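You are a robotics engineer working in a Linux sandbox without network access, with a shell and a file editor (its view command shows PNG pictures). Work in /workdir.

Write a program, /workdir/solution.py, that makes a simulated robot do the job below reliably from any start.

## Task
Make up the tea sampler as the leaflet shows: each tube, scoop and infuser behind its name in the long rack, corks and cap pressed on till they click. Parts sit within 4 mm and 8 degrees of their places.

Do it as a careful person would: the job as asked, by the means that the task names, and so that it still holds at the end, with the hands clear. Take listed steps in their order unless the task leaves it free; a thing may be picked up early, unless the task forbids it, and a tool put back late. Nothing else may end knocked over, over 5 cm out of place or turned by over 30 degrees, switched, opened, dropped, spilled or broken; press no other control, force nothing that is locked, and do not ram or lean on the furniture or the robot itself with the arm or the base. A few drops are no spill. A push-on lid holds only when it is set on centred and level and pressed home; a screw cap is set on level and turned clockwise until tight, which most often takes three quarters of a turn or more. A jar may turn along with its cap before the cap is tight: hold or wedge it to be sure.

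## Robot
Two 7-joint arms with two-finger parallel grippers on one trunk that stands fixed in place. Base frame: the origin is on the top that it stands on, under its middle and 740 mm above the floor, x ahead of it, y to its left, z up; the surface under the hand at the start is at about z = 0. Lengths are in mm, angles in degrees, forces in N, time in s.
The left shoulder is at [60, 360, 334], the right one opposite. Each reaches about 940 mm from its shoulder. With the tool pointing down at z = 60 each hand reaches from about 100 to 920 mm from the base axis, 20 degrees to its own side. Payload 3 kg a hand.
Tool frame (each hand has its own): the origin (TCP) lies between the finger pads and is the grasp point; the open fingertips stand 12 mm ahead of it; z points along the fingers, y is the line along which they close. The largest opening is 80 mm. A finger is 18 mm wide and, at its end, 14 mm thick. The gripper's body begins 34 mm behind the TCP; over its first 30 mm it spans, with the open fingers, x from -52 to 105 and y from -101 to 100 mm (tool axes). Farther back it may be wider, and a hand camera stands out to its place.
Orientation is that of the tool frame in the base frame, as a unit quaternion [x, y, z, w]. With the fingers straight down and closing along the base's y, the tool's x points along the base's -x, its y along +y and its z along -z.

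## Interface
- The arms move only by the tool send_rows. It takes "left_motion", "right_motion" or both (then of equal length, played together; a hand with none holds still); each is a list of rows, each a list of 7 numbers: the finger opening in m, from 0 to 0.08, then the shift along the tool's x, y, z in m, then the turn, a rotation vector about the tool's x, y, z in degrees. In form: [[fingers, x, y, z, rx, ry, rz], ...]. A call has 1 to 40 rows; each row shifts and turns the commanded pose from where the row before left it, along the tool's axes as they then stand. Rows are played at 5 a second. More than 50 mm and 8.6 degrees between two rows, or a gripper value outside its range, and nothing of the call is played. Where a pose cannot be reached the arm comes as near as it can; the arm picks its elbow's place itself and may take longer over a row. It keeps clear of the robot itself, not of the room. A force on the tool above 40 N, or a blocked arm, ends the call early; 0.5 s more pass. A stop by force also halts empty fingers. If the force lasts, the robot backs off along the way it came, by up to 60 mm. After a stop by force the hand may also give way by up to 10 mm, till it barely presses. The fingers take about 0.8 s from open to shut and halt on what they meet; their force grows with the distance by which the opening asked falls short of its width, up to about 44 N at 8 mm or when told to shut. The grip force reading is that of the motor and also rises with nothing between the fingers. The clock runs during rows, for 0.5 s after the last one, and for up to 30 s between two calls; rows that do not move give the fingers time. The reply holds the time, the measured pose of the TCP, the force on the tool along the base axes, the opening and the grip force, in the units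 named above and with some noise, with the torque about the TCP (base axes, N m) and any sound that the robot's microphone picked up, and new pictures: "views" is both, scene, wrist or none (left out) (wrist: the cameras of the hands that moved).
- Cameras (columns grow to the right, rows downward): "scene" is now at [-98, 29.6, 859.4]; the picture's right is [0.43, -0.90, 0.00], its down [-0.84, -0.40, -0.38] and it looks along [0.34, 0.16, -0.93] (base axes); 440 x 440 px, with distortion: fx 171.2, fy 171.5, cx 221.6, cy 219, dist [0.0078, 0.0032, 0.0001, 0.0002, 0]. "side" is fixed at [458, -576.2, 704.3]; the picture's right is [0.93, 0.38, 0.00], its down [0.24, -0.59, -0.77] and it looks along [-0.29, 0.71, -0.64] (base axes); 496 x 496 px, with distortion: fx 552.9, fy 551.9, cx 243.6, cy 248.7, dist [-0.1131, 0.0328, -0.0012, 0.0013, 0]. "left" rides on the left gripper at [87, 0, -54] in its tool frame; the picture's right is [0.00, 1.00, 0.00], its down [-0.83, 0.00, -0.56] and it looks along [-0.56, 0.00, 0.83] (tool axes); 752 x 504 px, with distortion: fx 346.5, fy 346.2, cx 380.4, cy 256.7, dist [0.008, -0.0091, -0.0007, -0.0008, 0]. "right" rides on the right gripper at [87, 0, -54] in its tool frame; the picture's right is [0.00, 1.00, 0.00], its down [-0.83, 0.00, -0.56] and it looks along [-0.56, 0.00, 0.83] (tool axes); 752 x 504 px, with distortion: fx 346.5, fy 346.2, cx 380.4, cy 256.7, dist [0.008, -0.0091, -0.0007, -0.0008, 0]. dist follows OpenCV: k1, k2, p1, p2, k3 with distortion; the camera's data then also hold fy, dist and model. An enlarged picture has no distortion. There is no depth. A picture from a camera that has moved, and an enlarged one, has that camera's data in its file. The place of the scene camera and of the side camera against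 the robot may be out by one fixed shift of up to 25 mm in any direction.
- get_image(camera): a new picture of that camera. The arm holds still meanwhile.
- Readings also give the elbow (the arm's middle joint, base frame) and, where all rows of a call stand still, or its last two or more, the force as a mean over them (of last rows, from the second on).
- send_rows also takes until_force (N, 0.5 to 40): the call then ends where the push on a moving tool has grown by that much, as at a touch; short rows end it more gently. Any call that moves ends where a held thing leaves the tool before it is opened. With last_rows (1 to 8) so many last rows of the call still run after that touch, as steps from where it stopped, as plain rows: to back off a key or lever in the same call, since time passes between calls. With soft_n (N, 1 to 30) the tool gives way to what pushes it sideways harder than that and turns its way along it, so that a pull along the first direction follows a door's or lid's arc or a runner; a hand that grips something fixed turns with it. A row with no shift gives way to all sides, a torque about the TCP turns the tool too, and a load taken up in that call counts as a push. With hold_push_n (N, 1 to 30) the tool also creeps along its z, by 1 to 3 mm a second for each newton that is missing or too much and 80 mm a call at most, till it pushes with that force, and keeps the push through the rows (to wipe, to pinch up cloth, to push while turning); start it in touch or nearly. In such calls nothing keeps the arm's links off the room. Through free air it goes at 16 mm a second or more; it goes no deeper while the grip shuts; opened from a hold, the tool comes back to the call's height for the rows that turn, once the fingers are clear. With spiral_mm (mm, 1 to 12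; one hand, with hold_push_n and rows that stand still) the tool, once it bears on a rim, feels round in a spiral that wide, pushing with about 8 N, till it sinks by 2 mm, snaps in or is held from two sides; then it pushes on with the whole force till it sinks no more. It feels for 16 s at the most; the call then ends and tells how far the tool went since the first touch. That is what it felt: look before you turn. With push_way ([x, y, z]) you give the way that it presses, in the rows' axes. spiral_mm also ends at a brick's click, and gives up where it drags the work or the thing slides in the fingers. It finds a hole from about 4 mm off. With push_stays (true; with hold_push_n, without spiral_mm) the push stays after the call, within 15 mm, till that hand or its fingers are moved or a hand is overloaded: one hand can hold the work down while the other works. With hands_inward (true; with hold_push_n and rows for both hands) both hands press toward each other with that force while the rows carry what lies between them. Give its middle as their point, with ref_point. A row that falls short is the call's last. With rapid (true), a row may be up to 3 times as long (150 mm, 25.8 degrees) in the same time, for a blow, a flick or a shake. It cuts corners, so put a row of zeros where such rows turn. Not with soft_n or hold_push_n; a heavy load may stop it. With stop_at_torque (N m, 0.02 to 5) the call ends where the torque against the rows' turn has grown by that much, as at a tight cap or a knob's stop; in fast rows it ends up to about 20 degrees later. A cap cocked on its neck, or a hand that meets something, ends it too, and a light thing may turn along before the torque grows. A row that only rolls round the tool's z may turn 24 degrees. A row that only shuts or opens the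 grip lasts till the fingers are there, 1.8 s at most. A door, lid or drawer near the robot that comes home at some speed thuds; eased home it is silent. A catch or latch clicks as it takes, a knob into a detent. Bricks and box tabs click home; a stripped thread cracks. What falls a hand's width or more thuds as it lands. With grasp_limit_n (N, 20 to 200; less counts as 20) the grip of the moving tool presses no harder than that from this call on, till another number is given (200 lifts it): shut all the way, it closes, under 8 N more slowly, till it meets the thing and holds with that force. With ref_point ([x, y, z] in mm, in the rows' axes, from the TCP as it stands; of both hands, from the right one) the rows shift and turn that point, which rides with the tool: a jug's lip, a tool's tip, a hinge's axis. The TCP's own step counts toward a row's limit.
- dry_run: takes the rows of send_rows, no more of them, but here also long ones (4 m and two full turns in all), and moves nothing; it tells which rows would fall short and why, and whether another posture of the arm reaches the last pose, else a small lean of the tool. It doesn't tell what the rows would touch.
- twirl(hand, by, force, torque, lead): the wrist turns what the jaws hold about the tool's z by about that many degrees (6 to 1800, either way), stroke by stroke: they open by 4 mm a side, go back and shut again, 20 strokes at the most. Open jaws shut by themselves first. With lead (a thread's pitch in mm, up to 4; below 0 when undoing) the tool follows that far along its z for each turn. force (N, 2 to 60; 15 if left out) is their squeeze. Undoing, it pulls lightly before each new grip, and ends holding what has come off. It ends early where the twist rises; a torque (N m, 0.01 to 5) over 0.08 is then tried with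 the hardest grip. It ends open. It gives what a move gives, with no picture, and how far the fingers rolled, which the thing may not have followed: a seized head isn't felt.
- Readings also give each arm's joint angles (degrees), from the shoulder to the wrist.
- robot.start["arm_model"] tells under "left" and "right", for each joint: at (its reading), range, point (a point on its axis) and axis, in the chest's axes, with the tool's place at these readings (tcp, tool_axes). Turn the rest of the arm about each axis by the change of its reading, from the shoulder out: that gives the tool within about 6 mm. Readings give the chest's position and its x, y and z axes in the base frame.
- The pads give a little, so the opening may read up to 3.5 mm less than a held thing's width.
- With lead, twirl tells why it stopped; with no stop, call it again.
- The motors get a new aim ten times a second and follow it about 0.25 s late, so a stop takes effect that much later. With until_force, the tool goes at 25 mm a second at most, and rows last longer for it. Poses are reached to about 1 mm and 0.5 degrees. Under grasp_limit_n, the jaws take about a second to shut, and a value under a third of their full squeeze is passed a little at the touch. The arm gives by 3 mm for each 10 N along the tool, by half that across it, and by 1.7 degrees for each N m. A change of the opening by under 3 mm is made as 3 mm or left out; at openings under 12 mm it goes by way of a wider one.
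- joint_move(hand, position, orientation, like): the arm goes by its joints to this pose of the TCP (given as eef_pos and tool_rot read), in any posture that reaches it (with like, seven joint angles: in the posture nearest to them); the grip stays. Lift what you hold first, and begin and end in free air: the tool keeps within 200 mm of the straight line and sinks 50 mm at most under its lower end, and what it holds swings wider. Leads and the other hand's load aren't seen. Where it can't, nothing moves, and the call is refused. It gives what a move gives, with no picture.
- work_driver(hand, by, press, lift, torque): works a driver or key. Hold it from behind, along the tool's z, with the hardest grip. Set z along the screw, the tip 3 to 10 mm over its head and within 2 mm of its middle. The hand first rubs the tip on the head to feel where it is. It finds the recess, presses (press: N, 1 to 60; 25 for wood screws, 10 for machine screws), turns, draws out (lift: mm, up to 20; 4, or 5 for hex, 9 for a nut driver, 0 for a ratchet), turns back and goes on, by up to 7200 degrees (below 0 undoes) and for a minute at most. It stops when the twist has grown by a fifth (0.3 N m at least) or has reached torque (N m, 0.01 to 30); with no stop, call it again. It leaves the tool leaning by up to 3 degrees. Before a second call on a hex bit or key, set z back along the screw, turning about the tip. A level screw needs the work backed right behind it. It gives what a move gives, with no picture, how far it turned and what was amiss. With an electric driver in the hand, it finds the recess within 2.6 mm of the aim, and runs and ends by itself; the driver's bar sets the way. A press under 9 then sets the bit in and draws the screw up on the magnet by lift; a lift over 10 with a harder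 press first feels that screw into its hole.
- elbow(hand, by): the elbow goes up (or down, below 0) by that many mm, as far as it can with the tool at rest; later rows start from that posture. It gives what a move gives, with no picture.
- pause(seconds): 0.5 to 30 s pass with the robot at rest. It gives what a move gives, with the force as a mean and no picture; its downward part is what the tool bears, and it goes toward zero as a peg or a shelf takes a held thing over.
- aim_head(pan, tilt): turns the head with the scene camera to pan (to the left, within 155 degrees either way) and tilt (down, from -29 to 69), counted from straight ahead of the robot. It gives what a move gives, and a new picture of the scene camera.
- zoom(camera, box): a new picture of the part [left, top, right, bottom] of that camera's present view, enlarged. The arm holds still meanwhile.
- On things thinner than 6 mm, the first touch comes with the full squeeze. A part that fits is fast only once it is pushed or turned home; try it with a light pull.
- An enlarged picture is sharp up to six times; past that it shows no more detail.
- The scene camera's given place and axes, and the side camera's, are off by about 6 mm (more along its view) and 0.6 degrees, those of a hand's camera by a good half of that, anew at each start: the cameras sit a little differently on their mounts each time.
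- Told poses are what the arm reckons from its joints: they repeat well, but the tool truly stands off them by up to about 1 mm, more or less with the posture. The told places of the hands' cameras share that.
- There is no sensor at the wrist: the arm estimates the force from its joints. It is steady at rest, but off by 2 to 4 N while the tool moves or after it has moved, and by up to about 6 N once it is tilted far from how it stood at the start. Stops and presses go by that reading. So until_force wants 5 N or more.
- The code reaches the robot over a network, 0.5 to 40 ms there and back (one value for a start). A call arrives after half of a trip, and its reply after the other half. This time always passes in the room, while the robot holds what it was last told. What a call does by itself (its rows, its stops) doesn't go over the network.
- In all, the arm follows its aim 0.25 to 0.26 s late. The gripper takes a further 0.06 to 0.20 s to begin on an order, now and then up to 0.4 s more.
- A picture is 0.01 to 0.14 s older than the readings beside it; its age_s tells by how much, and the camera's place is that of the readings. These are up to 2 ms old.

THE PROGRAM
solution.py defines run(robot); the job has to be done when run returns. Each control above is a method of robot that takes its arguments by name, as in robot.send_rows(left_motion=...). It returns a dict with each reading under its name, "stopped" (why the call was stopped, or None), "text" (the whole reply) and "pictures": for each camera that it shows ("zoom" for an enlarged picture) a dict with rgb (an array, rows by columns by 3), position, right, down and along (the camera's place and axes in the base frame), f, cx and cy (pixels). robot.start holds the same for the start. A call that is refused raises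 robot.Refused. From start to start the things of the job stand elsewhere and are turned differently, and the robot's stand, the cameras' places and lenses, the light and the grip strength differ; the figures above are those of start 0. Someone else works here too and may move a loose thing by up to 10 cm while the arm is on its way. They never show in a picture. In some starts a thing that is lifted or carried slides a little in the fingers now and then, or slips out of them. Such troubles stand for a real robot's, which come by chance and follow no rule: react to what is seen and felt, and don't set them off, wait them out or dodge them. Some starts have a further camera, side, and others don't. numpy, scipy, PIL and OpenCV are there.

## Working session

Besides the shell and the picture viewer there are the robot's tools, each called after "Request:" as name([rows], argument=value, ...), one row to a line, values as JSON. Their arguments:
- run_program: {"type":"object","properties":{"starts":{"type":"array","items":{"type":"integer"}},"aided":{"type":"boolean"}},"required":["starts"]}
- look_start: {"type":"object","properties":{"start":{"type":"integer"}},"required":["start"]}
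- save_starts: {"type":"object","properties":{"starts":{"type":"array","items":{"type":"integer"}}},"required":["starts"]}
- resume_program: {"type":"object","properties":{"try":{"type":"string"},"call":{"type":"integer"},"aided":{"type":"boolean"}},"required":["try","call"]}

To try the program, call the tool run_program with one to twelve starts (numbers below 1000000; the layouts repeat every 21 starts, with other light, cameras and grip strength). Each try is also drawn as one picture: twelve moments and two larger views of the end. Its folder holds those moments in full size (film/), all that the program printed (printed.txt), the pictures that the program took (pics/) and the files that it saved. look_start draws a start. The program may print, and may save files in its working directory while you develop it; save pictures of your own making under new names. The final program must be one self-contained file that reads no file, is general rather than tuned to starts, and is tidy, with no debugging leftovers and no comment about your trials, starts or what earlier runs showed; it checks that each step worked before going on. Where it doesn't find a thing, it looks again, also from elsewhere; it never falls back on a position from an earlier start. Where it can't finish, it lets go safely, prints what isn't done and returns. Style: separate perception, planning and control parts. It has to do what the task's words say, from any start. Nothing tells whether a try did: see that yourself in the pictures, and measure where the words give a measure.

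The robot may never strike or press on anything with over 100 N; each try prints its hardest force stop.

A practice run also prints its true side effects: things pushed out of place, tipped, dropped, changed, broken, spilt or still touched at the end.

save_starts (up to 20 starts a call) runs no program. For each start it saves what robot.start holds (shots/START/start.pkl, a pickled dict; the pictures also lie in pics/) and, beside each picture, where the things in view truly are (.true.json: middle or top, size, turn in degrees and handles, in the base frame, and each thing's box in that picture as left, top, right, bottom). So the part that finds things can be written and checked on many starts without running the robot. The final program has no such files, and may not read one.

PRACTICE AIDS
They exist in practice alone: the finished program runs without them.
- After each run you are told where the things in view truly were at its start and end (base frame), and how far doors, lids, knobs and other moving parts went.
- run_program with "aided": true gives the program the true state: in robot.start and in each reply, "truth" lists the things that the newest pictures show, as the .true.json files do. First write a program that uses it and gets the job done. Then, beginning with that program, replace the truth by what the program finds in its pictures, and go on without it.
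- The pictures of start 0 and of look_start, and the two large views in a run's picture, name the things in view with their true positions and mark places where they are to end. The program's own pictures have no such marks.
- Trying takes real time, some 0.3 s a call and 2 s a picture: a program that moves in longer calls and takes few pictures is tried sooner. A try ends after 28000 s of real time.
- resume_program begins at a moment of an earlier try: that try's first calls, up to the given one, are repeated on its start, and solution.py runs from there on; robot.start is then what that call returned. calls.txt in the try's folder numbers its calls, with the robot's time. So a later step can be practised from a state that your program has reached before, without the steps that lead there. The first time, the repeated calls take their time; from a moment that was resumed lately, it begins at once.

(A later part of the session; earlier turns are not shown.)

Request:
run_program(starts=[8,168,169,170,171,172,173,174,175,176,177,178], aided=true)

```text
start 8: the program ran to its end; ended at 1206 s after 753 calls; force stops 0; side effects: none; picture: runs/032_start8/film.png
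truly, at the start (base frame, mm): sampler rack middle [259.0, 20.0, 21.0], turned 88.0 degrees; mint tube middle [256.0, -312.0, 56.0], turned -116.0 degrees; rose tube middle [264.0, 320.0, 56.0], turned -77.0 degrees; chamomile tube middle [323.0, -372.0, 56.0], turned -92.0 degrees; lavender tube middle [262.0, 436.0, 56.0], turned -103.0 degrees; marigold tube middle [255.0, -370.0, 56.0], turned -68.0 degrees; cornflower tube middle [330.0, 438.0, 56.0], turned -79.0 degrees; rosehip tube middle [263.0, 378.0, 56.0], turned -92.0 degrees; cinnamon tube middle [257.0, -254.0, 56.0], turned -107.0 degrees; tea scoop middle [331.0, 380.0, 60.0], turned -89.0 degrees; stick infuser middle [324.0, -314.0, 56.0], turned -91.0 degrees; cork stopper middle [404.0, 152.0, 14.0], turned 34.0 degrees; cork stopper middle [208.0, 256.0, 14.0], turned -107.0 degrees; cork stopper middle [133.0, -106.0, 14.0], turned -91.0 degrees; cork stopper middle [369.0, 61.0, 14.0], turned 162.0 degrees; cork stopper middle [162.0, 55.0, 14.0], turned 18.0 degrees
truly, at the end (base frame, mm): sampler rack middle [260.0, 20.0, 21.0], turned 88.0 degrees; mint tube middle [256.0, -106.0, 62.0], turned -88.0 degrees; rose tube middle [256.0, -70.0, 62.0], turned -73.0 degrees; chamomile tube middle [257.0, -34.0, 62.0], turned -64.0 degrees; lavender tube middle [259.0, 2.0, 62.0], turned 19.0 degrees; marigold tube middle [260.0, 38.0, 62.0], turned -174.0 degrees; cornflower tube middle [261.0, 73.0, 62.0], turned -81.0 degrees; rosehip tube middle [263.0, 110.0, 62.0], turned 11.0 degrees; cinnamon tube middle [264.0, 146.0, 62.0], turned 116.0 degrees; tea scoop middle [254.0, -143.0, 66.0], turned 89.0 degrees; stick infuser middle [265.0, 182.0, 62.0], turned -15.0 degrees; cork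 stopper middle [263.0, 110.0, 114.0], turned 47.0 degrees; cork stopper middle [264.0, 146.0, 114.0], turned -145.0 degrees; cork stopper middle [257.0, -34.0, 114.0], turned -92.0 degrees; cork stopper middle [260.0, 38.0, 114.0], turned 146.0 degrees; cork stopper middle [261.0, 73.0, 114.0], turned 1.0 degrees
SETBACK lavender lavender 260 stopped in row 4 (right hand): the held thing left
SETBACK cork marigold 759 the cork is not where it was
The tea sampler is made up.

start 168: the program ran to its end; ended at 1198 s after 707 calls; force stops 0; side effects: none; picture: runs/032_start168/film.png
truly, at the start (base frame, mm): sampler rack middle [203.0, 181.0, 21.0], turned -93.0 degrees; mint tube middle [233.0, -157.0, 56.0], turned -113.0 degrees; rose tube middle [176.0, 466.0, 56.0], turned -82.0 degrees; chamomile tube middle [303.0, -213.0, 56.0], turned -89.0 degrees; lavender tube middle [184.0, 581.0, 56.0], turned -108.0 degrees; marigold tube middle [235.0, -215.0, 56.0], turned -65.0 degrees; cornflower tube middle [251.0, 577.0, 56.0], turned -84.0 degrees; rosehip tube middle [180.0, 524.0, 56.0], turned -97.0 degrees; cinnamon tube middle [231.0, -99.0, 56.0], turned -104.0 degrees; tea scoop middle [247.0, 519.0, 60.0], turned -94.0 degrees; stick infuser middle [301.0, -155.0, 56.0], turned -88.0 degrees; cork stopper middle [16.0, 224.0, 14.0], turned 165.0 degrees; cork stopper middle [389.0, 485.0, 14.0], turned -12.0 degrees; cork stopper middle [355.0, 62.0, 14.0], turned 12.0 degrees; cork stopper middle [96.0, 231.0, 14.0], turned 128.0 degrees; cork stopper middle [75.0, 62.0, 14.0], turned -3.0 degrees
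truly, at the end (base frame, mm): sampler rack middle [203.0, 181.0, 21.0], turned -93.0 degrees; mint tube middle [209.0, 306.0, 62.0], turned -162.0 degrees; rose tube middle [208.0, 271.0, 62.0], turned -158.0 degrees; chamomile tube middle [205.0, 235.0, 62.0], turned -152.0 degrees; lavender tube middle [204.0, 200.0, 62.0], turned 140.0 degrees; marigold tube middle [202.0, 162.0, 62.0], turned -146.0 degrees; cornflower tube middle [200.0, 127.0, 62.0], turned -177.0 degrees; rosehip tube middle [199.0, 91.0, 62.0], turned 119.0 degrees; cinnamon tube middle [196.0, 56.0, 62.0], turned -32.0 degrees; tea scoop middle [211.0, 344.0, 66.0], turned -92.0 degrees; stick infuser middle [194.0, 17.0, 62.0], turned -101.0 degrees; cork stopper middle [208.0, 271.0, 114.0], turned 170.0 degrees; cork stopper middle [196.0, 56.0, 114.0], turned -64.0 degrees; cork stopper middle [204.0, 200.0, 114.0], turned 100.0 degrees; cork stopper middle [200.0, 127.0, 114.0], turned 169.0 degrees; cork stopper middle [202.0, 162.0, 114.0], turned -75.0 degrees
SETBACK lavender lavender 314 stopped in row 4 (left hand): the held thing left 
The tea sampler is made up.

start 169: the program ran to its end; ended at 929 s after 639 calls; force stops 0; side effects: none; picture: runs/032_start169/film.png
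truly, at the start (base frame, mm): sampler rack middle [266.0, 0.0, 21.0], turned -90.0 degrees; mint tube middle [314.0, -340.0, 56.0], turned -103.0 degrees; rose tube middle [309.0, 266.0, 56.0], turned -89.0 degrees; chamomile tube middle [392.0, -382.0, 56.0], turned -79.0 degrees; lavender tube middle [330.0, 380.0, 56.0], turned -115.0 degrees; marigold tube middle [326.0, -396.0, 56.0], turned -55.0 degrees; cornflower tube middle [397.0, 367.0, 56.0], turned -91.0 degrees; rosehip tube middle [320.0, 323.0, 56.0], turned -104.0 degrees; cinnamon tube middle [302.0, -283.0, 56.0], turned -94.0 degrees; tea scoop middle [386.0, 310.0, 60.0], turned -101.0 degrees; stick infuser middle [380.0, -326.0, 56.0], turned -78.0 degrees; cork stopper middle [227.0, 302.0, 14.0], turned -173.0 degrees; cork stopper middle [467.0, 384.0, 14.0], turned 87.0 degrees; cork stopper middle [394.0, 152.0, 14.0], turned -130.0 degrees; cork stopper middle [80.0, 136.0, 14.0], turned 129.0 degrees; cork stopper middle [146.0, 147.0, 14.0], turned 110.0 degrees
truly, at the end (base frame, mm): sampler rack middle [267.0, 0.0, 21.0], turned -90.0 degrees; mint tube middle [268.0, 126.0, 62.0], turned -28.0 degrees; rose tube middle [267.0, 90.0, 62.0], turned -104.0 degrees; chamomile tube middle [266.0, 55.0, 62.0], turned 35.0 degrees; lavender tube middle [267.0, 19.0, 62.0], turned -129.0 degrees; marigold tube middle [266.0, -17.0, 62.0], turned 170.0 degrees; cornflower tube middle [266.0, -54.0, 62.0], turned -145.0 degrees; rosehip tube middle [266.0, -90.0, 62.0], turned 151.0 degrees; cinnamon tube middle [265.0, -126.0, 62.0], turned -100.0 degrees; tea scoop middle [268.0, 163.0, 66.0], turned -90.0 degrees; stick infuser middle [265.0, -162.0, 62.0], turned -121.0 degrees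; cork stopper middle [267.0, 90.0, 114.0], turned 169.0 degrees; cork stopper middle [268.0, 126.0, 114.0], turned 124.0 degrees; cork stopper middle [266.0, 55.0, 114.0], turned -130.0 degrees; cork stopper middle [266.0, -17.0, 114.0], turned 113.0 degrees; cork stopper middle [267.0, 19.0, 114.0], turned 93.0 degrees
The tea sampler is made up.

start 170: the program ran to its end; ended at 1055 s after 689 calls; force stops 0; side effects: none; picture: runs/032_start170/film.png
truly, at the start (base frame, mm): sampler rack middle [308.0, 224.0, 21.0], turned -87.0 degrees; mint tube middle [273.0, -127.0, 56.0], turned -123.0 degrees; rose tube middle [334.0, 486.0, 56.0], turned -82.0 degrees; chamomile tube middle [333.0, -193.0, 56.0], turned -99.0 degrees; lavender tube middle [343.0, 602.0, 56.0], turned -108.0 degrees; marigold tube middle [265.0, -184.0, 56.0], turned -75.0 degrees; cornflower tube middle [410.0, 597.0, 56.0], turned -84.0 degrees; rosehip tube middle [338.0, 544.0, 56.0], turned -97.0 degrees; cinnamon tube middle [281.0, -69.0, 56.0], turned -114.0 degrees; tea scoop middle [406.0, 539.0, 60.0], turned -94.0 degrees; stick infuser middle [340.0, -136.0, 56.0], turned -98.0 degrees; cork stopper middle [173.0, 193.0, 14.0], turned 37.0 degrees; cork stopper middle [399.0, 270.0, 14.0], turned 31.0 degrees; cork stopper middle [418.0, 187.0, 14.0], turned 15.0 degrees; cork stopper middle [177.0, 88.0, 14.0], turned -143.0 degrees; cork stopper middle [464.0, -29.0, 14.0], turned -84.0 degrees
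truly, at the end (base frame, mm): sampler rack middle [308.0, 224.0, 21.0], turned -87.0 degrees; mint tube middle [302.0, 349.0, 62.0], turned -30.0 degrees; rose tube middle [305.0, 314.0, 62.0], turned -131.0 degrees; chamomile tube middle [306.0, 278.0, 62.0], turned 9.0 degrees; lavender tube middle [308.0, 243.0, 62.0], turned -165.0 degrees; marigold tube middle [309.0, 205.0, 62.0], turned 63.0 degrees; cornflower tube middle [311.0, 170.0, 62.0], turned -126.0 degrees; rosehip tube middle [312.0, 133.0, 62.0], turned -169.0 degrees; cinnamon tube middle [314.0, 98.0, 62.0], turned -81.0 degrees; tea scoop middle [302.0, 386.0, 66.0], turned -86.0 degrees; stick infuser middle [315.0, 61.0, 62.0], turned -72.0 degrees; cork stopper middle [314.0, 98.0, 114.0], turned 11.0 degrees; cork stopper middle [306.0, 278.0, 114.0], turned 25.0 degrees; cork stopper middle [305.0, 314.0, 114.0], turned 4.0 degrees; cork stopper middle [308.0, 243.0, 114.0], turned 31.0 degrees; cork stopper middle [309.0, 205.0, 114.0], turned -149.0 degrees
The tea sampler is made up.

start 171: the program ran to its end; ended at 1227 s after 710 calls; force stops 0; side effects: none; picture: runs/032_start171/film.png
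truly, at the start (base frame, mm): sampler rack middle [260.0, 320.0, 21.0], turned -90.0 degrees; mint tube middle [280.0, -13.0, 56.0], turned -115.0 degrees; rose tube middle [164.0, 587.0, 56.0], turned -68.0 degrees; chamomile tube middle [348.0, -72.0, 56.0], turned -91.0 degrees; lavender tube middle [143.0, 701.0, 56.0], turned -94.0 degrees; marigold tube middle [280.0, -71.0, 56.0], turned -67.0 degrees; cornflower tube middle [210.0, 713.0, 56.0], turned -70.0 degrees; rosehip tube middle [154.0, 644.0, 56.0], turned -83.0 degrees; cinnamon tube middle [280.0, 45.0, 56.0], turned -106.0 degrees; tea scoop middle [220.0, 656.0, 60.0], turned -80.0 degrees; stick infuser middle [348.0, -14.0, 56.0], turned -90.0 degrees; cork stopper middle [528.0, 556.0, 14.0], turned 165.0 degrees; cork stopper middle [380.0, 111.0, 14.0], turned 141.0 degrees; cork stopper middle [420.0, 190.0, 14.0], turned 129.0 degrees; cork stopper middle [417.0, 521.0, 14.0], turned 150.0 degrees; cork stopper middle [88.0, 79.0, 14.0], turned 91.0 degrees
truly, at the end (base frame, mm): sampler rack middle [260.0, 320.0, 21.0], turned -90.0 degrees; mint tube middle [260.0, 446.0, 62.0], turned 149.0 degrees; rose tube middle [259.0, 410.0, 62.0], turned -26.0 degrees; chamomile tube middle [259.0, 375.0, 62.0], turned 177.0 degrees; lavender tube middle [260.0, 338.0, 62.0], turned 67.0 degrees; marigold tube middle [260.0, 302.0, 62.0], turned 50.0 degrees; cornflower tube middle [260.0, 267.0, 62.0], turned -166.0 degrees; rosehip tube middle [260.0, 231.0, 62.0], turned -175.0 degrees; cinnamon tube middle [261.0, 194.0, 62.0], turned -91.0 degrees; tea scoop middle [261.0, 483.0, 66.0], turned -89.0 degrees; stick infuser middle [260.0, 156.0, 62.0], turned -61.0 degrees; cork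 stopper middle [260.0, 446.0, 114.0], turned 64.0 degrees; cork stopper middle [260.0, 231.0, 114.0], turned 158.0 degrees; cork stopper middle [260.0, 302.0, 114.0], turned 165.0 degrees; cork stopper middle [259.0, 410.0, 114.0], turned 135.0 degrees; cork stopper middle [261.0, 194.0, 114.0], turned 24.0 degrees
SETBACK 117 the cork is not where it was
SETBACK chamomile chamomile 312 stopped in row 4 (right hand): the held thing left
The tea sampler is made up.

start 172: the program ran to its end; ended at 1220 s after 712 calls; force stops 0; side effects: none; picture: runs/032_start172/film.png
truly, at the start (base frame, mm): sampler rack middle [277.0, 242.0, 21.0], turned -86.0 degrees; mint tube middle [267.0, -60.0, 56.0], turned -112.0 degrees; rose tube middle [294.0, 512.0, 56.0], turned -55.0 degrees; chamomile tube middle [338.0, -114.0, 56.0], turned -88.0 degrees; lavender tube middle [248.0, 618.0, 56.0], turned -81.0 degrees; marigold tube middle [270.0, -118.0, 56.0], turned -64.0 degrees; cornflower tube middle [311.0, 645.0, 56.0], turned -57.0 degrees; rosehip tube middle [271.0, 565.0, 56.0], turned -70.0 degrees; cinnamon tube middle [264.0, -2.0, 56.0], turned -103.0 degrees; tea scoop middle [334.0, 592.0, 60.0], turned -67.0 degrees; stick infuser middle [335.0, -56.0, 56.0], turned -87.0 degrees; cork stopper middle [169.0, 93.0, 14.0], turned 120.0 degrees; cork stopper middle [404.0, 278.0, 14.0], turned -22.0 degrees; cork stopper middle [88.0, 223.0, 14.0], turned 176.0 degrees; cork stopper middle [402.0, 17.0, 14.0], turned -39.0 degrees; cork stopper middle [374.0, 159.0, 14.0], turned 149.0 degrees
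truly, at the end (base frame, mm): sampler rack middle [277.0, 242.0, 21.0], turned -86.0 degrees; mint tube middle [266.0, 368.0, 62.0], turned -167.0 degrees; rose tube middle [270.0, 332.0, 62.0], turned -96.0 degrees; chamomile tube middle [272.0, 296.0, 62.0], turned -24.0 degrees; lavender tube middle [275.0, 259.0, 62.0], turned -151.0 degrees; marigold tube middle [279.0, 225.0, 62.0], turned 15.0 degrees; cornflower tube middle [281.0, 189.0, 62.0], turned -142.0 degrees; rosehip tube middle [283.0, 152.0, 62.0], turned -161.0 degrees; cinnamon tube middle [287.0, 116.0, 62.0], turned -99.0 degrees; tea scoop middle [265.0, 404.0, 66.0], turned -81.0 degrees; stick infuser middle [289.0, 79.0, 62.0], turned -71.0 degrees; cork stopper middle [275.0, 259.0, 114.0], turned 109.0 degrees; cork stopper middle [266.0, 368.0, 114.0], turned -2.0 degrees; cork stopper middle [270.0, 332.0, 114.0], turned 169.0 degrees; cork stopper middle [279.0, 225.0, 114.0], turned -20.0 degrees; cork stopper middle [272.0, 296.0, 114.0], turned 109.0 degrees
The tea sampler is made up.

start 173: the program ran to its end; ended at 986 s after 650 calls; force stops 0; side effects: none; picture: runs/032_start173/film.png
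truly, at the start (base frame, mm): sampler rack middle [247.0, 76.0, 21.0], turned -87.0 degrees; mint tube middle [337.0, -226.0, 56.0], turned -111.0 degrees; rose tube middle [267.0, 363.0, 56.0], turned -89.0 degrees; chamomile tube middle [409.0, -279.0, 56.0], turned -87.0 degrees; lavender tube middle [289.0, 477.0, 56.0], turned -115.0 degrees; marigold tube middle [341.0, -284.0, 56.0], turned -63.0 degrees; cornflower tube middle [356.0, 464.0, 56.0], turned -91.0 degrees; rosehip tube middle [278.0, 420.0, 56.0], turned -104.0 degrees; cinnamon tube middle [333.0, -168.0, 56.0], turned -102.0 degrees; tea scoop middle [345.0, 407.0, 60.0], turned -101.0 degrees; stick infuser middle [405.0, -221.0, 56.0], turned -86.0 degrees; cork stopper middle [422.0, 311.0, 14.0], turned -169.0 degrees; cork stopper middle [353.0, 160.0, 14.0], turned -166.0 degrees; cork stopper middle [348.0, 51.0, 14.0], turned 9.0 degrees; cork stopper middle [91.0, 72.0, 14.0], turned -40.0 degrees; cork stopper middle [425.0, 186.0, 14.0], turned 115.0 degrees
truly, at the end (base frame, mm): sampler rack middle [247.0, 76.0, 21.0], turned -87.0 degrees; mint tube middle [240.0, 203.0, 62.0], turned -168.0 degrees; rose tube middle [242.0, 167.0, 62.0], turned -76.0 degrees; chamomile tube middle [245.0, 131.0, 62.0], turned 7.0 degrees; lavender tube middle [247.0, 94.0, 62.0], turned 128.0 degrees; marigold tube middle [248.0, 58.0, 62.0], turned 0.0 degrees; cornflower tube middle [251.0, 22.0, 62.0], turned -172.0 degrees; rosehip tube middle [251.0, -13.0, 62.0], turned -101.0 degrees; cinnamon tube middle [254.0, -50.0, 62.0], turned -104.0 degrees; tea scoop middle [238.0, 239.0, 66.0], turned -87.0 degrees; stick infuser middle [256.0, -86.0, 62.0], turned -57.0 degrees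; cork stopper middle [240.0, 203.0, 114.0], turned -142.0 degrees; cork stopper middle [247.0, 94.0, 114.0], turned -162.0 degrees; cork stopper middle [251.0, 22.0, 114.0], turned -19.0 degrees; cork stopper middle [248.0, 58.0, 114.0], turned -112.0 degrees; cork stopper middle [245.0, 131.0, 114.0], turned 121.0 degrees
The tea sampler is made up.

start 174: the program ran to its end; ended at 1190 s after 749 calls; force stops 0; side effects: none; picture: runs/032_start174/film.png
truly, at the start (base frame, mm): sampler rack middle [266.0, 19.0, 21.0], turned -88.0 degrees; mint tube middle [272.0, -291.0, 56.0], turned -118.0 degrees; rose tube middle [341.0, 274.0, 56.0], turned -69.0 degrees; chamomile tube middle [337.0, -352.0, 56.0], turned -94.0 degrees; lavender tube middle [323.0, 389.0, 56.0], turned -95.0 degrees; marigold tube middle [269.0, -349.0, 56.0], turned -70.0 degrees; cornflower tube middle [390.0, 399.0, 56.0], turned -71.0 degrees; rosehip tube middle [332.0, 331.0, 56.0], turned -84.0 degrees; cinnamon tube middle [275.0, -233.0, 56.0], turned -109.0 degrees; tea scoop middle [399.0, 342.0, 60.0], turned -81.0 degrees; stick infuser middle [340.0, -294.0, 56.0], turned -93.0 degrees; cork stopper middle [357.0, 97.0, 14.0], turned 129.0 degrees; cork stopper middle [150.0, -29.0, 14.0], turned -69.0 degrees; cork stopper middle [141.0, 256.0, 14.0], turned -40.0 degrees; cork stopper middle [138.0, 92.0, 14.0], turned -117.0 degrees; cork stopper middle [386.0, -65.0, 14.0], turned -17.0 degrees
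truly, at the end (base frame, mm): sampler rack middle [266.0, 19.0, 21.0], turned -88.0 degrees; mint tube middle [262.0, 145.0, 62.0], turned 139.0 degrees; rose tube middle [263.0, 110.0, 62.0], turned -67.0 degrees; chamomile tube middle [264.0, 73.0, 62.0], turned -10.0 degrees; lavender tube middle [265.0, 38.0, 62.0], turned -63.0 degrees; marigold tube middle [268.0, 1.0, 62.0], turned -47.0 degrees; cornflower tube middle [268.0, -35.0, 62.0], turned -108.0 degrees; rosehip tube middle [270.0, -71.0, 62.0], turned -97.0 degrees; cinnamon tube middle [271.0, -108.0, 62.0], turned -98.0 degrees; tea scoop middle [260.0, 182.0, 66.0], turned -88.0 degrees; stick infuser middle [273.0, -144.0, 62.0], turned -148.0 degrees; cork stopper middle [264.0, 73.0, 114.0], turned 57.0 degrees; cork stopper middle [268.0, 1.0, 114.0], turned -51.0 degrees; cork stopper middle [270.0, -71.0, 114.0], turned -90.0 degrees; cork stopper middle [263.0, 110.0, 114.0], turned -129.0 degrees; cork stopper middle [268.0, -35.0, 114.0], turned -59.0 degrees
SETBACK cork cinnamon 951 the cork lies otherwise
SETBACK cork cinnamon 963 the cork lies otherwise
The tea sampler is made up.

start 175: the program ran to its end; ended at 1154 s after 741 calls; force stops 0; side effects: none; picture: runs/032_start175/film.png
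truly, at the start (base frame, mm): sampler rack middle [228.0, -20.0, 21.0], turned -83.0 degrees; mint tube middle [263.0, -346.0, 56.0], turned -124.0 degrees; rose tube middle [246.0, 235.0, 56.0], turned -90.0 degrees; chamomile tube middle [322.0, -413.0, 56.0], turned -100.0 degrees; lavender tube middle [271.0, 349.0, 56.0], turned -116.0 degrees; marigold tube middle [254.0, -403.0, 56.0], turned -76.0 degrees; cornflower tube middle [337.0, 334.0, 56.0], turned -92.0 degrees; rosehip tube middle [258.0, 292.0, 56.0], turned -105.0 degrees; cinnamon tube middle [272.0, -288.0, 56.0], turned -115.0 degrees; tea scoop middle [325.0, 278.0, 60.0], turned -102.0 degrees; stick infuser middle [330.0, -356.0, 56.0], turned -99.0 degrees; cork stopper middle [331.0, -35.0, 14.0], turned 81.0 degrees; cork stopper middle [455.0, -86.0, 14.0], turned 157.0 degrees; cork stopper middle [352.0, 147.0, 14.0], turned 90.0 degrees; cork stopper middle [419.0, -261.0, 14.0], turned 91.0 degrees; cork stopper middle [85.0, -125.0, 14.0], turned -17.0 degrees
truly, at the end (base frame, mm): sampler rack middle [228.0, -20.0, 21.0], turned -83.0 degrees; mint tube middle [211.0, 105.0, 62.0], turned 124.0 degrees; rose tube middle [217.0, 70.0, 62.0], turned -113.0 degrees; chamomile tube middle [221.0, 34.0, 62.0], turned 132.0 degrees; lavender tube middle [226.0, -2.0, 62.0], turned -170.0 degrees; marigold tube middle [230.0, -38.0, 62.0], turned -174.0 degrees; cornflower tube middle [234.0, -74.0, 62.0], turned -123.0 degrees; rosehip tube middle [239.0, -110.0, 62.0], turned 22.0 degrees; cinnamon tube middle [244.0, -145.0, 62.0], turned -143.0 degrees; tea scoop middle [207.0, 141.0, 66.0], turned -83.0 degrees; stick infuser middle [249.0, -181.0, 62.0], turned -157.0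 degrees; cork stopper middle [226.0, -2.0, 114.0], turned 49.0 degrees; cork stopper middle [234.0, -74.0, 114.0], turned 128.0 degrees; cork stopper middle [211.0, 104.0, 115.0], turned 95.0 degrees; cork stopper middle [244.0, -145.0, 114.0], turned 71.0 degrees; cork stopper middle [230.0, -38.0, 114.0], turned -10.0 degrees
SETBACK marigold marigold 298 stopped in row 4 (left hand): the held thing left 
SETBACK cork rosehip 794 the cork is not where it was
The tea sampler is made up.

start 176: the program ran to its end; ended at 1248 s after 764 calls; force stops 0; side effects: none; picture: runs/032_start176/film.png
truly, at the start (base frame, mm): sampler rack middle [259.0, 20.0, 21.0], turned 88.0 degrees; mint tube middle [256.0, -312.0, 56.0], turned -116.0 degrees; rose tube middle [264.0, 320.0, 56.0], turned -77.0 degrees; chamomile tube middle [323.0, -371.0, 56.0], turned -92.0 degrees; lavender tube middle [261.0, 436.0, 56.0], turned -103.0 degrees; marigold tube middle [255.0, -370.0, 56.0], turned -68.0 degrees; cornflower tube middle [329.0, 438.0, 56.0], turned -79.0 degrees; rosehip tube middle [263.0, 378.0, 56.0], turned -92.0 degrees; cinnamon tube middle [257.0, -254.0, 56.0], turned -107.0 degrees; tea scoop middle [331.0, 380.0, 60.0], turned -89.0 degrees; stick infuser middle [324.0, -313.0, 56.0], turned -91.0 degrees; cork stopper middle [404.0, 152.0, 14.0], turned 34.0 degrees; cork stopper middle [208.0, 256.0, 14.0], turned -107.0 degrees; cork stopper middle [133.0, -106.0, 14.0], turned -91.0 degrees; cork stopper middle [369.0, 61.0, 14.0], turned 162.0 degrees; cork stopper middle [162.0, 55.0, 14.0], turned 18.0 degrees
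truly, at the end (base frame, mm): sampler rack middle [260.0, 20.0, 21.0], turned 88.0 degrees; mint tube middle [255.0, -106.0, 62.0], turned -89.0 degrees; rose tube middle [256.0, -70.0, 62.0], turned -73.0 degrees; chamomile tube middle [258.0, -34.0, 62.0], turned -63.0 degrees; lavender tube middle [259.0, 2.0, 62.0], turned 19.0 degrees; marigold tube middle [260.0, 39.0, 62.0], turned -175.0 degrees; cornflower tube middle [261.0, 74.0, 62.0], turned -80.0 degrees; rosehip tube middle [262.0, 109.0, 62.0], turned 12.0 degrees; cinnamon tube middle [264.0, 147.0, 62.0], turned 98.0 degrees; tea scoop middle [254.0, -142.0, 66.0], turned 89.0 degrees; stick infuser middle [265.0, 184.0, 62.0], turned -16.0 degrees; cork stopper middle [262.0, 109.0, 115.0], turned 62.0 degrees; cork stopper middle [264.0, 147.0, 114.0], turned -45.0 degrees; cork stopper middle [258.0, -34.0, 114.0], turned -72.0 degrees; cork stopper middle [261.0, 74.0, 114.0], turned 177.0 degrees; cork stopper middle [260.0, 39.0, 114.0], turned -5.0 degrees
SETBACK lavender lavender 268 stopped in row 4 (right hand): the held thing left
SETBACK cinnamon cinnamon 552 stopped in row 4 (left hand): the held thing left 
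The tea sampler is made up.

start 177: the program ran to its end; ended at 1151 s after 670 calls; force stops 0; side effects: none; picture: runs/032_start177/film.png
truly, at the start (base frame, mm): sampler rack middle [269.0, 232.0, 21.0], turned -88.0 degrees; mint tube middle [264.0, -98.0, 56.0], turned -111.0 degrees; rose tube middle [153.0, 516.0, 56.0], turned -77.0 degrees; chamomile tube middle [336.0, -150.0, 56.0], turned -87.0 degrees; lavender tube middle [150.0, 632.0, 56.0], turned -103.0 degrees; marigold tube middle [268.0, -155.0, 56.0], turned -63.0 degrees; cornflower tube middle [218.0, 634.0, 56.0], turned -79.0 degrees; rosehip tube middle [152.0, 574.0, 56.0], turned -92.0 degrees; cinnamon tube middle [260.0, -40.0, 56.0], turned -102.0 degrees; tea scoop middle [220.0, 576.0, 60.0], turned -89.0 degrees; stick infuser middle [332.0, -93.0, 56.0], turned -86.0 degrees; cork stopper middle [422.0, 240.0, 14.0], turned 86.0 degrees; cork stopper middle [416.0, 436.0, 14.0], turned -143.0 degrees; cork stopper middle [149.0, 228.0, 14.0], turned -90.0 degrees; cork stopper middle [147.0, 164.0, 14.0], turned -31.0 degrees; cork stopper middle [45.0, 78.0, 14.0], turned 134.0 degrees
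truly, at the end (base frame, mm): sampler rack middle [270.0, 232.0, 21.0], turned -88.0 degrees; mint tube middle [264.0, 358.0, 62.0], turned -169.0 degrees; rose tube middle [266.0, 321.0, 62.0], turned -153.0 degrees; chamomile tube middle [267.0, 285.0, 62.0], turned -18.0 degrees; lavender tube middle [269.0, 250.0, 62.0], turned 148.0 degrees; marigold tube middle [270.0, 214.0, 62.0], turned -135.0 degrees; cornflower tube middle [272.0, 178.0, 62.0], turned 179.0 degrees; rosehip tube middle [273.0, 141.0, 62.0], turned 125.0 degrees; cinnamon tube middle [275.0, 106.0, 62.0], turned -84.0 degrees; tea scoop middle [263.0, 394.0, 66.0], turned -87.0 degrees; stick infuser middle [276.0, 69.0, 62.0], turned -52.0 degrees; cork stopper middle [267.0, 285.0, 114.0], turned 118.0 degrees; cork stopper middle [264.0, 358.0, 114.0], turned -36.0 degrees; cork stopper middle [269.0, 250.0, 114.0], turned -99.0 degrees; cork stopper middle [275.0, 106.0, 114.0], turned -138.0 degrees; cork stopper middle [270.0, 214.0, 114.0], turned 35.0 degrees
SETBACK cork marigold 683 the cork is not where it was
The tea sampler is made up.

start 178: the program ran to its end; ended at 960 s after 645 calls; force stops 0; side effects: none; picture: runs/032_start178/film.png
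truly, at the start (base frame, mm): sampler rack middle [288.0, -20.0, 21.0], turned -79.0 degrees; mint tube middle [314.0, -372.0, 56.0], turned -117.0 degrees; rose tube middle [252.0, 242.0, 56.0], turned -77.0 degrees; chamomile tube middle [380.0, -433.0, 56.0], turned -93.0 degrees; lavender tube middle [249.0, 357.0, 56.0], turned -103.0 degrees; marigold tube middle [312.0, -430.0, 56.0], turned -69.0 degrees; cornflower tube middle [317.0, 359.0, 56.0], turned -79.0 degrees; rosehip tube middle [251.0, 300.0, 56.0], turned -92.0 degrees; cinnamon tube middle [317.0, -314.0, 56.0], turned -108.0 degrees; tea scoop middle [319.0, 301.0, 60.0], turned -89.0 degrees; stick infuser middle [382.0, -375.0, 56.0], turned -92.0 degrees; cork stopper middle [143.0, 236.0, 14.0], turned 83.0 degrees; cork stopper middle [126.0, 181.0, 14.0], turned 156.0 degrees; cork stopper middle [99.0, -54.0, 14.0], turned -99.0 degrees; cork stopper middle [489.0, -274.0, 14.0], turned 23.0 degrees; cork stopper middle [107.0, -122.0, 14.0], turned -12.0 degrees
truly, at the end (base frame, mm): sampler rack middle [288.0, -20.0, 21.0], turned -79.0 degrees; mint tube middle [265.0, 105.0, 62.0], turned -47.0 degrees; rose tube middle [271.0, 69.0, 62.0], turned -96.0 degrees; chamomile tube middle [278.0, 33.0, 62.0], turned 37.0 degrees; lavender tube middle [284.0, -2.0, 62.0], turned -140.0 degrees; marigold tube middle [292.0, -37.0, 62.0], turned 133.0 degrees; cornflower tube middle [298.0, -72.0, 62.0], turned -110.0 degrees; rosehip tube middle [304.0, -109.0, 62.0], turned -156.0 degrees; cinnamon tube middle [311.0, -144.0, 62.0], turned -106.0 degrees; tea scoop middle [259.0, 140.0, 66.0], turned -80.0 degrees; stick infuser middle [317.0, -180.0, 62.0], turned -71.0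 degrees; cork stopper middle [265.0, 105.0, 114.0], turned 99.0 degrees; cork stopper middle [271.0, 69.0, 114.0], turned 151.0 degrees; cork stopper middle [278.0, 33.0, 114.0], turned -157.0 degrees; cork stopper middle [311.0, -143.0, 115.0], turned -26.0 degrees; cork stopper middle [292.0, -37.0, 114.0], turned -38.0 degrees
The tea sampler is made up.
```

```bash
cd /workdir; cat dev/src/30_arm.py dev/src/35_route.py dev/src/40_reach.py
```

```text
# ======================================================================== planning: the arms

# The left arm is the mirror image of the right one. Joint angles are the robot's readings.
SHOULDER = np.array([60.0, -360.0, 334.0])
MIRROR = {"left": np.array([1.0, -1.0, 1.0]), "right": np.ones(3)}
UPPER_ARM, FOREARM, ELBOW_OFFSET, WRIST_OFFSET, WRIST_TO_TCP = 316.0, 384.0, 82.5, 88.0, 207.0
LINKS = [(0, 0, 0), (0, 0, -1), (0, UPPER_ARM, 1), (ELBOW_OFFSET, 0, 1),
         (-ELBOW_OFFSET, FOREARM, -1), (0, 0, 1), (WRIST_OFFSET, 0, 1)]  # offset, length, quarter twists
JOINT_SIGN = np.array([1, 1, 1, -1, 1, -1, 1])
JOINT_ZERO = np.array([0, 0, 0, 0, 0, 180, 0])
JOINT_LOW = np.array([-164.0, -99, -164, 6, -164, -33, -209])
JOINT_HIGH = np.array([164.0, 99, 164, 174, 164, 179, 119])

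# Balls (link, x, y, z, radius) that cover an arm; link 7 is the tool.
BALLS = np.array(
    [(0, 0, 0, -170, 56), (0, 0, 0, -130, 56), (0, 0, -20, -85, 56), (0, 0, -50, -45, 56), (0, 0, -74, 0, 66),
     (0, 0, -30, 0, 56), (1, 0, 0, 30, 56), (1, 0, 0, 74, 66), (1, 0, -45, 50, 56), (1, 0, -85, 20, 56),
     (1, 0, -130, 0, 56), (1, 0, -170, 0, 56), (2, 0, 0, -100, 56), (2, 15, 10, -65, 56), (2, 50, 35, -30, 55),
     (2, 82, 56, 0, 56), (2, 82, 20, 0, 56), (3, 0, 0, 20, 56), (3, 0, 0, 56, 56), (3, -45, 35, 35, 55),
     (3, -75, 70, 8, 56), (3, -82, 105, 0, 56), (4, 0, 0, -225, 56), (4, 0, 15, -195, 52), (4, 0, 55, -165, 38),
     (4, 0, 78, -130, 32), (4, 0, 88, -95, 32), (4, 0, 92, -60, 35), (4, 0, 82, 0, 50), (4, 0, 35, 0, 50),
     (5, 0, 0, 8, 50), (5, 45, 10, 3, 50), (5, 88, -10, 0, 46), (5, 88, 38, 0, 46), (6, 0, 0, 68, 46)]
    + [(7, 0, y, z, 27) for y in (-80, -40, 0, 40, 80) for z in (-56, -88)]
    + [(7, 0, -70, -122, 24), (7, 0, 70, -122, 24), (7, -36, 0, -60, 26), (7, 90, 0, -58, 22), (7, 55, 0, -78, 14),
       (7, 0, -50, -20, 16), (7, 0, 50, -20, 16), (7, 0, -47, 3, 11), (7, 0, 47, 3, 11)], float)
BALL_LINK = BALLS[:, 0].astype(int)
ON_TOOL = BALL_LINK == 7
SELF_PAIRS = np.array([(i, j) for i, a in enumerate(BALL_LINK) for j, b in enumerate(BALL_LINK)
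                       if (a <= 1 and b >= 4 and j > 23) or (a in (2, 3) and b == 7) or (a == 4 and b == 7)]).T


def off_shoulder(point):
    """The level direction from the nearer shoulder to this point."""
    away = at_height(point - SHOULDER * [1, -np.sign(point[1]), 1], 0)
    return away / norm(away)


def link_frames(hand, joints):
    """Frames (..., 8, 4, 4) of the seven links and the tool."""
    q = np.radians(np.asarray(joints, float) * JOINT_SIGN + JOINT_ZERO)
    frame = np.broadcast_to(np.eye(4), q.shape[:-1] + (4, 4)).copy()
    frame[..., :3, 3] = SHOULDER
    frames = []
    for i, (offset, length, sa) in enumerate(LINKS):
        ca, c, s = 1 - abs(sa), np.cos(q[..., i]), np.sin(q[..., i])
        step = np.zeros_like(frame)
        step[..., 0, 0], step[..., 0, 1] = c, -s
        step[..., 1, 0], step[..., 1, 1] = s * ca, c * ca
        step[..., 2, 0], step[..., 2, 1] = s * sa, c * sa
        step[..., 1:3, 2] = -sa, ca
        step[..., 3] = offset, -sa * length, ca * length, 1
        frame = frame @ step
        frames.append(frame)
    to_tool = np.diag([-1.0, -MIRROR[hand][1], 1.0, 1.0])
    to_tool[2, 3] = WRIST_TO_TCP
    frames = np.stack(frames + [frame @ to_tool], -3)
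    frames[..., :3, :] *= MIRROR[hand][:, None]
    return frames


def tool_pose(hand, joints):
    frame = link_frames(hand, joints)[..., 7, :, :]
    return frame[..., :3, 3], frame[..., :3, :3]


def ball_centres(frames):
    own = frames[..., BALL_LINK, :3, :]
    return (own[..., :3] @ BALLS[:, 1:4, None])[..., 0] + own[..., 3]


def postures(hand, position, axes, step=4.0):
    """All postures within the joint ranges that give this tool pose, by steps of the last joint."""
    flip = MIRROR[hand]
    position, axes = position * flip, axes * flip[:, None] * flip
    q7 = np.radians(np.arange(JOINT_LOW[6] + 1, JOINT_HIGH[6], step))
    x6 = np.outer(-np.cos(q7), axes[:, 0]) + np.outer(np.sin(q7), axes[:, 1])
    z6 = np.cross(axes[:, 2], x6)
    span = SHOULDER - (position - WRIST_TO_TCP * axes[:, 2] - WRIST_OFFSET * x6)
    d = norm(span)
    back = span / d[:, None]
    upper, fore = np.hypot(UPPER_ARM, ELBOW_OFFSET), np.hypot(FOREARM, ELBOW_OFFSET)
    e1 = z6 - dot(back, z6)[:, None] * back
    with np.errstate(invalid="ignore", divide="ignore"):
        at_shoulder = np.arccos((d * d + upper ** 2 - fore ** 2) / (2 * d * upper)) + np.arctan(ELBOW_OFFSET / UPPER_ARM)
        at_wrist = np.arccos((d * d + fore ** 2 - upper ** 2) / (2 * d * fore)) + np.arctan(ELBOW_OFFSET / FOREARM)
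        swivel = np.arccos(-dot(back, z6) / np.tan(at_wrist) / norm(e1))[:, None]
        e1 = e1 / norm(e1)[:, None]
    a, b = at_shoulder[:, None], at_wrist[:, None]
    found = []
    for side in (1, -1):
        out = np.cos(swivel) * e1 + side * np.sin(swivel) * np.cross(back, e1)
        z5 = -np.cos(b) * back - np.sin(b) * out
        z3, x3 = -np.cos(a) * back + np.sin(a) * out, -np.sin(a) * back - np.cos(a) * out
        z4, x5 = np.cross(x3, z3), np.cross(z5, z6)
        q5 = np.arctan2(-dot(x5, z4), dot(x5, np.cross(z5, z4)))
        q6 = (1.5 * np.pi - np.arctan2(dot(x6, z5), dot(x6, x5))) % (2 * np.pi) - np.pi / 2
        for facing in (1, -1):
            q1 = np.arctan2(facing * z3[:, 1], facing * z3[:, 0])
            q2 = facing * np.arccos(np.clip(z3[:, 2], -1, 1))
            z2 = np.stack([-np.sin(q1), np.cos(q1), 0 * q1], -1)
            q3 = np.arctan2(dot(x3, z2), dot(x3, np.cross(z2, z3)))
            found.append(np.stack([q1, q2, q3, at_shoulder + at_wrist, q5, q6, q7], -1))
    found = np.degrees(np.concatenate(found))
    return found[joint_margin(found) >= 0]


def joint_margin(joints):
    return np.minimum(joints - JOINT_LOW, JOINT_HIGH - joints).min(-1)


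def jacobian(hand, frames):
    """Tool speed (m, rad) for each radian of a joint."""
    axis = frames[..., :7, :3, 2] * (JOINT_SIGN * MIRROR[hand][1])[:, None]
    lever = (frames[..., 7:, :3, 3] - frames[..., :7, :3, 3]) / 1000
    return np.concatenate([np.cross(axis, lever), axis], -1).swapaxes(-1, -2)


def least_step(jac, error):
    gram = jac @ jac.swapaxes(-1, -2) + 1e-5 * np.eye(jac.shape[-2])
    return np.degrees(jac.swapaxes(-1, -2) @ np.linalg.solve(gram, error[..., None]))[..., 0]


def follow(hand, joints, position, axes, step=20.0):
    """Postures (steps, n, 7) along a straight line to a pose, as the robot picks them when it plays rows."""
    joints = np.atleast_2d(joints).astype(float)
    start, start_axes = tool_pose(hand, joints[0])
    turn = turn_of(axes @ start_axes.T)
    count = int(max(norm(position - start) / step, norm(turn) / 6)) + 1
    path = []
    for t in np.linspace(0, 1, count + 1)[1:]:
        aim, aim_axes = start + t * (position - start), turn_by(t * turn) @ start_axes
        for _ in range(2):
            frames = link_frames(hand, joints)
            twist = np.cross(frames[:, 7, :3, :3].swapaxes(1, 2), aim_axes.T).sum(1) / 2
            error = np.concatenate([(aim - frames[:, 7, :3, 3]) / 1000, twist], -1)
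            joints = joints + least_step(jacobian(hand, frames), error)
        path.append(joints)


# ======================================================================== planning: postures and routes

@dataclass
class Load:
    """What a hand carries: balls (x, y, z, radius) and its upward axis in the tool frame, and the tilt it bears."""
    balls: np.ndarray
    axis: np.ndarray
    tilt: float


class Space:
    """The room as one arm meets it."""
    WRIST_SLACK = 22.0  # the balls of forearm and hand overlap before the real links touch

    def __init__(self, hand, other_joints, blocks, load=None):
        self.hand, self.load = hand, load
        self.blocks = blocks
        self.other = ball_centres(link_frames(other_hand(hand), other_joints))

    def clearance(self, joints, hand_too=True):
        """Least gap of each posture to the robot itself and the room; `hand_too` tests the hand against the room."""
        joints = np.atleast_2d(joints)
        frames = link_frames(self.hand, joints)
        centres, radius = ball_centres(frames), BALLS[:, 4]
        i, j = SELF_PAIRS
        slack = self.WRIST_SLACK * (BALL_LINK[i] == 4)
        gap = (norm(centres[:, i] - centres[:, j]) - radius[i] - radius[j] + slack).min(1)
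        moving = BALL_LINK >= 2
        centres, radius, on_tool = centres[:, moving], radius[moving], ON_TOOL[moving]
        if self.load and hand_too:
            carried = self.load.balls[:, :3] @ frames[:, 7, :3, :3].swapaxes(1, 2) + frames[:, 7:, :3, 3]
            centres, radius = np.concatenate([centres, carried], 1), np.r_[radius, self.load.balls[:, 3]]
        squares = dot(centres, centres)[..., None] + dot(self.other, self.other) - 2 * centres @ self.other.T
        gap = np.minimum(gap, (np.sqrt(np.maximum(squares, 0)) - radius[:, None] - BALLS[:, 4]).min((1, 2)) - 8)
        if not hand_too:
            centres, radius = centres[:, ~on_tool], radius[~on_tool]
        for block in [*ROBOT_BLOCKS, *ZONES[self.hand], BEHIND_MAST, *self.blocks]:
            gap = np.minimum(gap, (block.distance(centres) - radius).min(1))
        return gap

    def comfort(self, path, hand_too=True):
        """For paths (steps, n, 7): 1 far from joint stops, singular postures and obstacles, 0 or less if unusable."""
        flat = path.reshape(-1, 7)
        jac = jacobian(self.hand, link_frames(self.hand, flat)) * np.array([1, 1, 1, 0.3, 0.3, 0.3])[:, None]
        agility = np.sqrt(np.maximum(np.linalg.eigvalsh(jac @ jac.swapaxes(1, 2))[:, 0], 0))
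        marks = np.minimum.reduce([(joint_margin(flat) - 1) / 14, (agility - 0.012) / 0.05,
                                   (self.clearance(flat, hand_too) - 5) / 35])
        return np.minimum(marks, 1).reshape(path.shape[:-1]).min(0)

    def tilt(self, joints):
        return np.degrees(np.arccos(np.clip((tool_pose(self.hand, joints)[1] @ self.load.axis)[..., 2], -1, 1)))

    def levelled(self, joints):
        """The nearest posture that holds the load upright."""
        for _ in range(6):
            frames = link_frames(self.hand, joints)
            twist = np.cross(frames[7, :3, :3] @ self.load.axis, UP)
            joints = joints + least_step(jacobian(self.hand, frames)[3:5], twist[:2])
            joints = np.clip(joints, JOINT_LOW + 3, JOINT_HIGH - 3)
        return joints

    def leg(self, a, b, need, depth=3):
        """Postures that lead from a to b by straight joint moves, or None. `need(joints)` is the gap to keep."""
        line = np.linspace(a, b, int(np.abs(b - a).max() / 2.5) + 3)
        frames = link_frames(self.hand, line)
        tcp, elbow = frames[:, 7, :3, 3], frames[:, 3, :3, 3]
        tipped = self.load and self.tilt(line).max() > self.load.tilt
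        swings = (norm(tcp - np.linspace(tcp[0], tcp[-1], len(tcp))).max() > 130
                  or tcp[:, 2].min() < min(tcp[0, 2], tcp[-1, 2]) - 35
                  or elbow[0, 2] - elbow[-1, 2] > 50)  # the robot would choose a posture with a higher elbow
        if not tipped and not swings:
            return [b] if (self.clearance(line) >= need(line)).all() else None
        if depth == 0:
            return None
        middle = self.levelled((a + b) / 2) if tipped else (a + b) / 2
        first = self.leg(a, middle, need, depth - 1)
        second = first and self.leg(middle, b, need, depth - 1)
        return second and first + second

    def route(self, start, goal, rng, detour=False, gap=25.0):
        """Postures that lead from start to goal with a gap to everything, or None. A `detour` is not the direct way."""
        ends = np.array([start, goal])
        end_gaps = self.clearance(ends) - 3

        def need(line):
            away = np.abs(line[:, None] - ends).max(-1)
            return np.minimum((end_gaps + 0.5 * np.maximum(away - 6, 0)).min(1), gap)

        found = None if detour else self.leg(start, goal, need)
        for count in (150, 600, 1500):
            found = found or self.search(np.concatenate([ends, self.stopovers(ends, count, gap, rng)]), need)
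        return found

    def stopovers(self, ends, count, gap, rng):
        """Free postures scattered around the line between two postures, and close around each."""
        t = np.clip(rng.uniform(-0.3, 1.3, (3 * count, 1)), 0, 1)
        spread = rng.uniform(5, 25 + count / 15, (3 * count, 1))
        joints = ends[0] + t * (ends[1] - ends[0]) + spread * rng.normal(size=(3 * count, 7))
        joints = np.clip(joints, JOINT_LOW + 4, JOINT_HIGH - 4)
        if self.load:
            joints = np.array([self.levelled(q) for q in joints])
            joints = joints[self.tilt(joints) < self.load.tilt / 2]
        return joints[self.clearance(joints) > gap + 5][:count]

    def search(self, nodes, need):
        """Shortest route from node 0 to node 1; legs are only tested once a candidate route uses them."""
        length = norm((nodes[:, None] - nodes) * [1.2, 1.2, 1, 1, 0.6, 0.6, 0.3])
        cost, legs = 20 + length * (1 + length / 200), {(0, 1): None}
        for _ in range(120):
            total, before = dijkstra(cost, indices=0, return_predecessors=True)
            if total[1] > 1e5:
                return None
            chain = [1]
            while chain[0] != 0:
                chain.insert(0, before[chain[0]])
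            steps = list(zip(chain, chain[1:]))
            for a, b in steps:
                if (a, b) not in legs:
                    legs[a, b] = self.leg(nodes[a], nodes[b], need)
                if legs[a, b] is None:
                    cost[a, b] = cost[b, a] = 1e6
            if all(legs[step] for step in steps):
                return [q for step in steps for q in legs[step]]
        return None


def other_hand(hand):
    return HANDS[hand == HANDS[0]]


def joint_distance(a, b):
    return norm((a - b) * [1.2, 1.2, 1, 1, 0.7, 0.7, 0.4])


def vantages(space, start, target, distance, slant, yaw):
    """Postures whose camera looks at the target from about that far, `slant` off the vertical, facing about `yaw`."""
    found = []
    for swing in (0, -25, 25, -50, 50, -80, 80, -120, 120, 180):
        for further in (0, 60):
            axes = tool_axes(yaw + swing, slant - CAMERA_SLANT)
            position = target - axes @ (CAMERA_AXES[:, 2] * (distance + further) + CAMERA_PLACE)
            options = postures(space.hand, position, axes, step=8.0)
            if len(options):
                comfort = space.comfort(options[None])
                marks = np.minimum(comfort, 0.7) - joint_distance(options, start) / 500 - abs(swing) / 100 - further / 200
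                best = np.argmax(np.where(comfort > 0.3, marks, -np.inf))
                if comfort[best] > 0.3:
                    found.append((marks[best], options[best]))
    return [joints for _, joints in sorted(found, key=lambda pair: -pair[0])]
```

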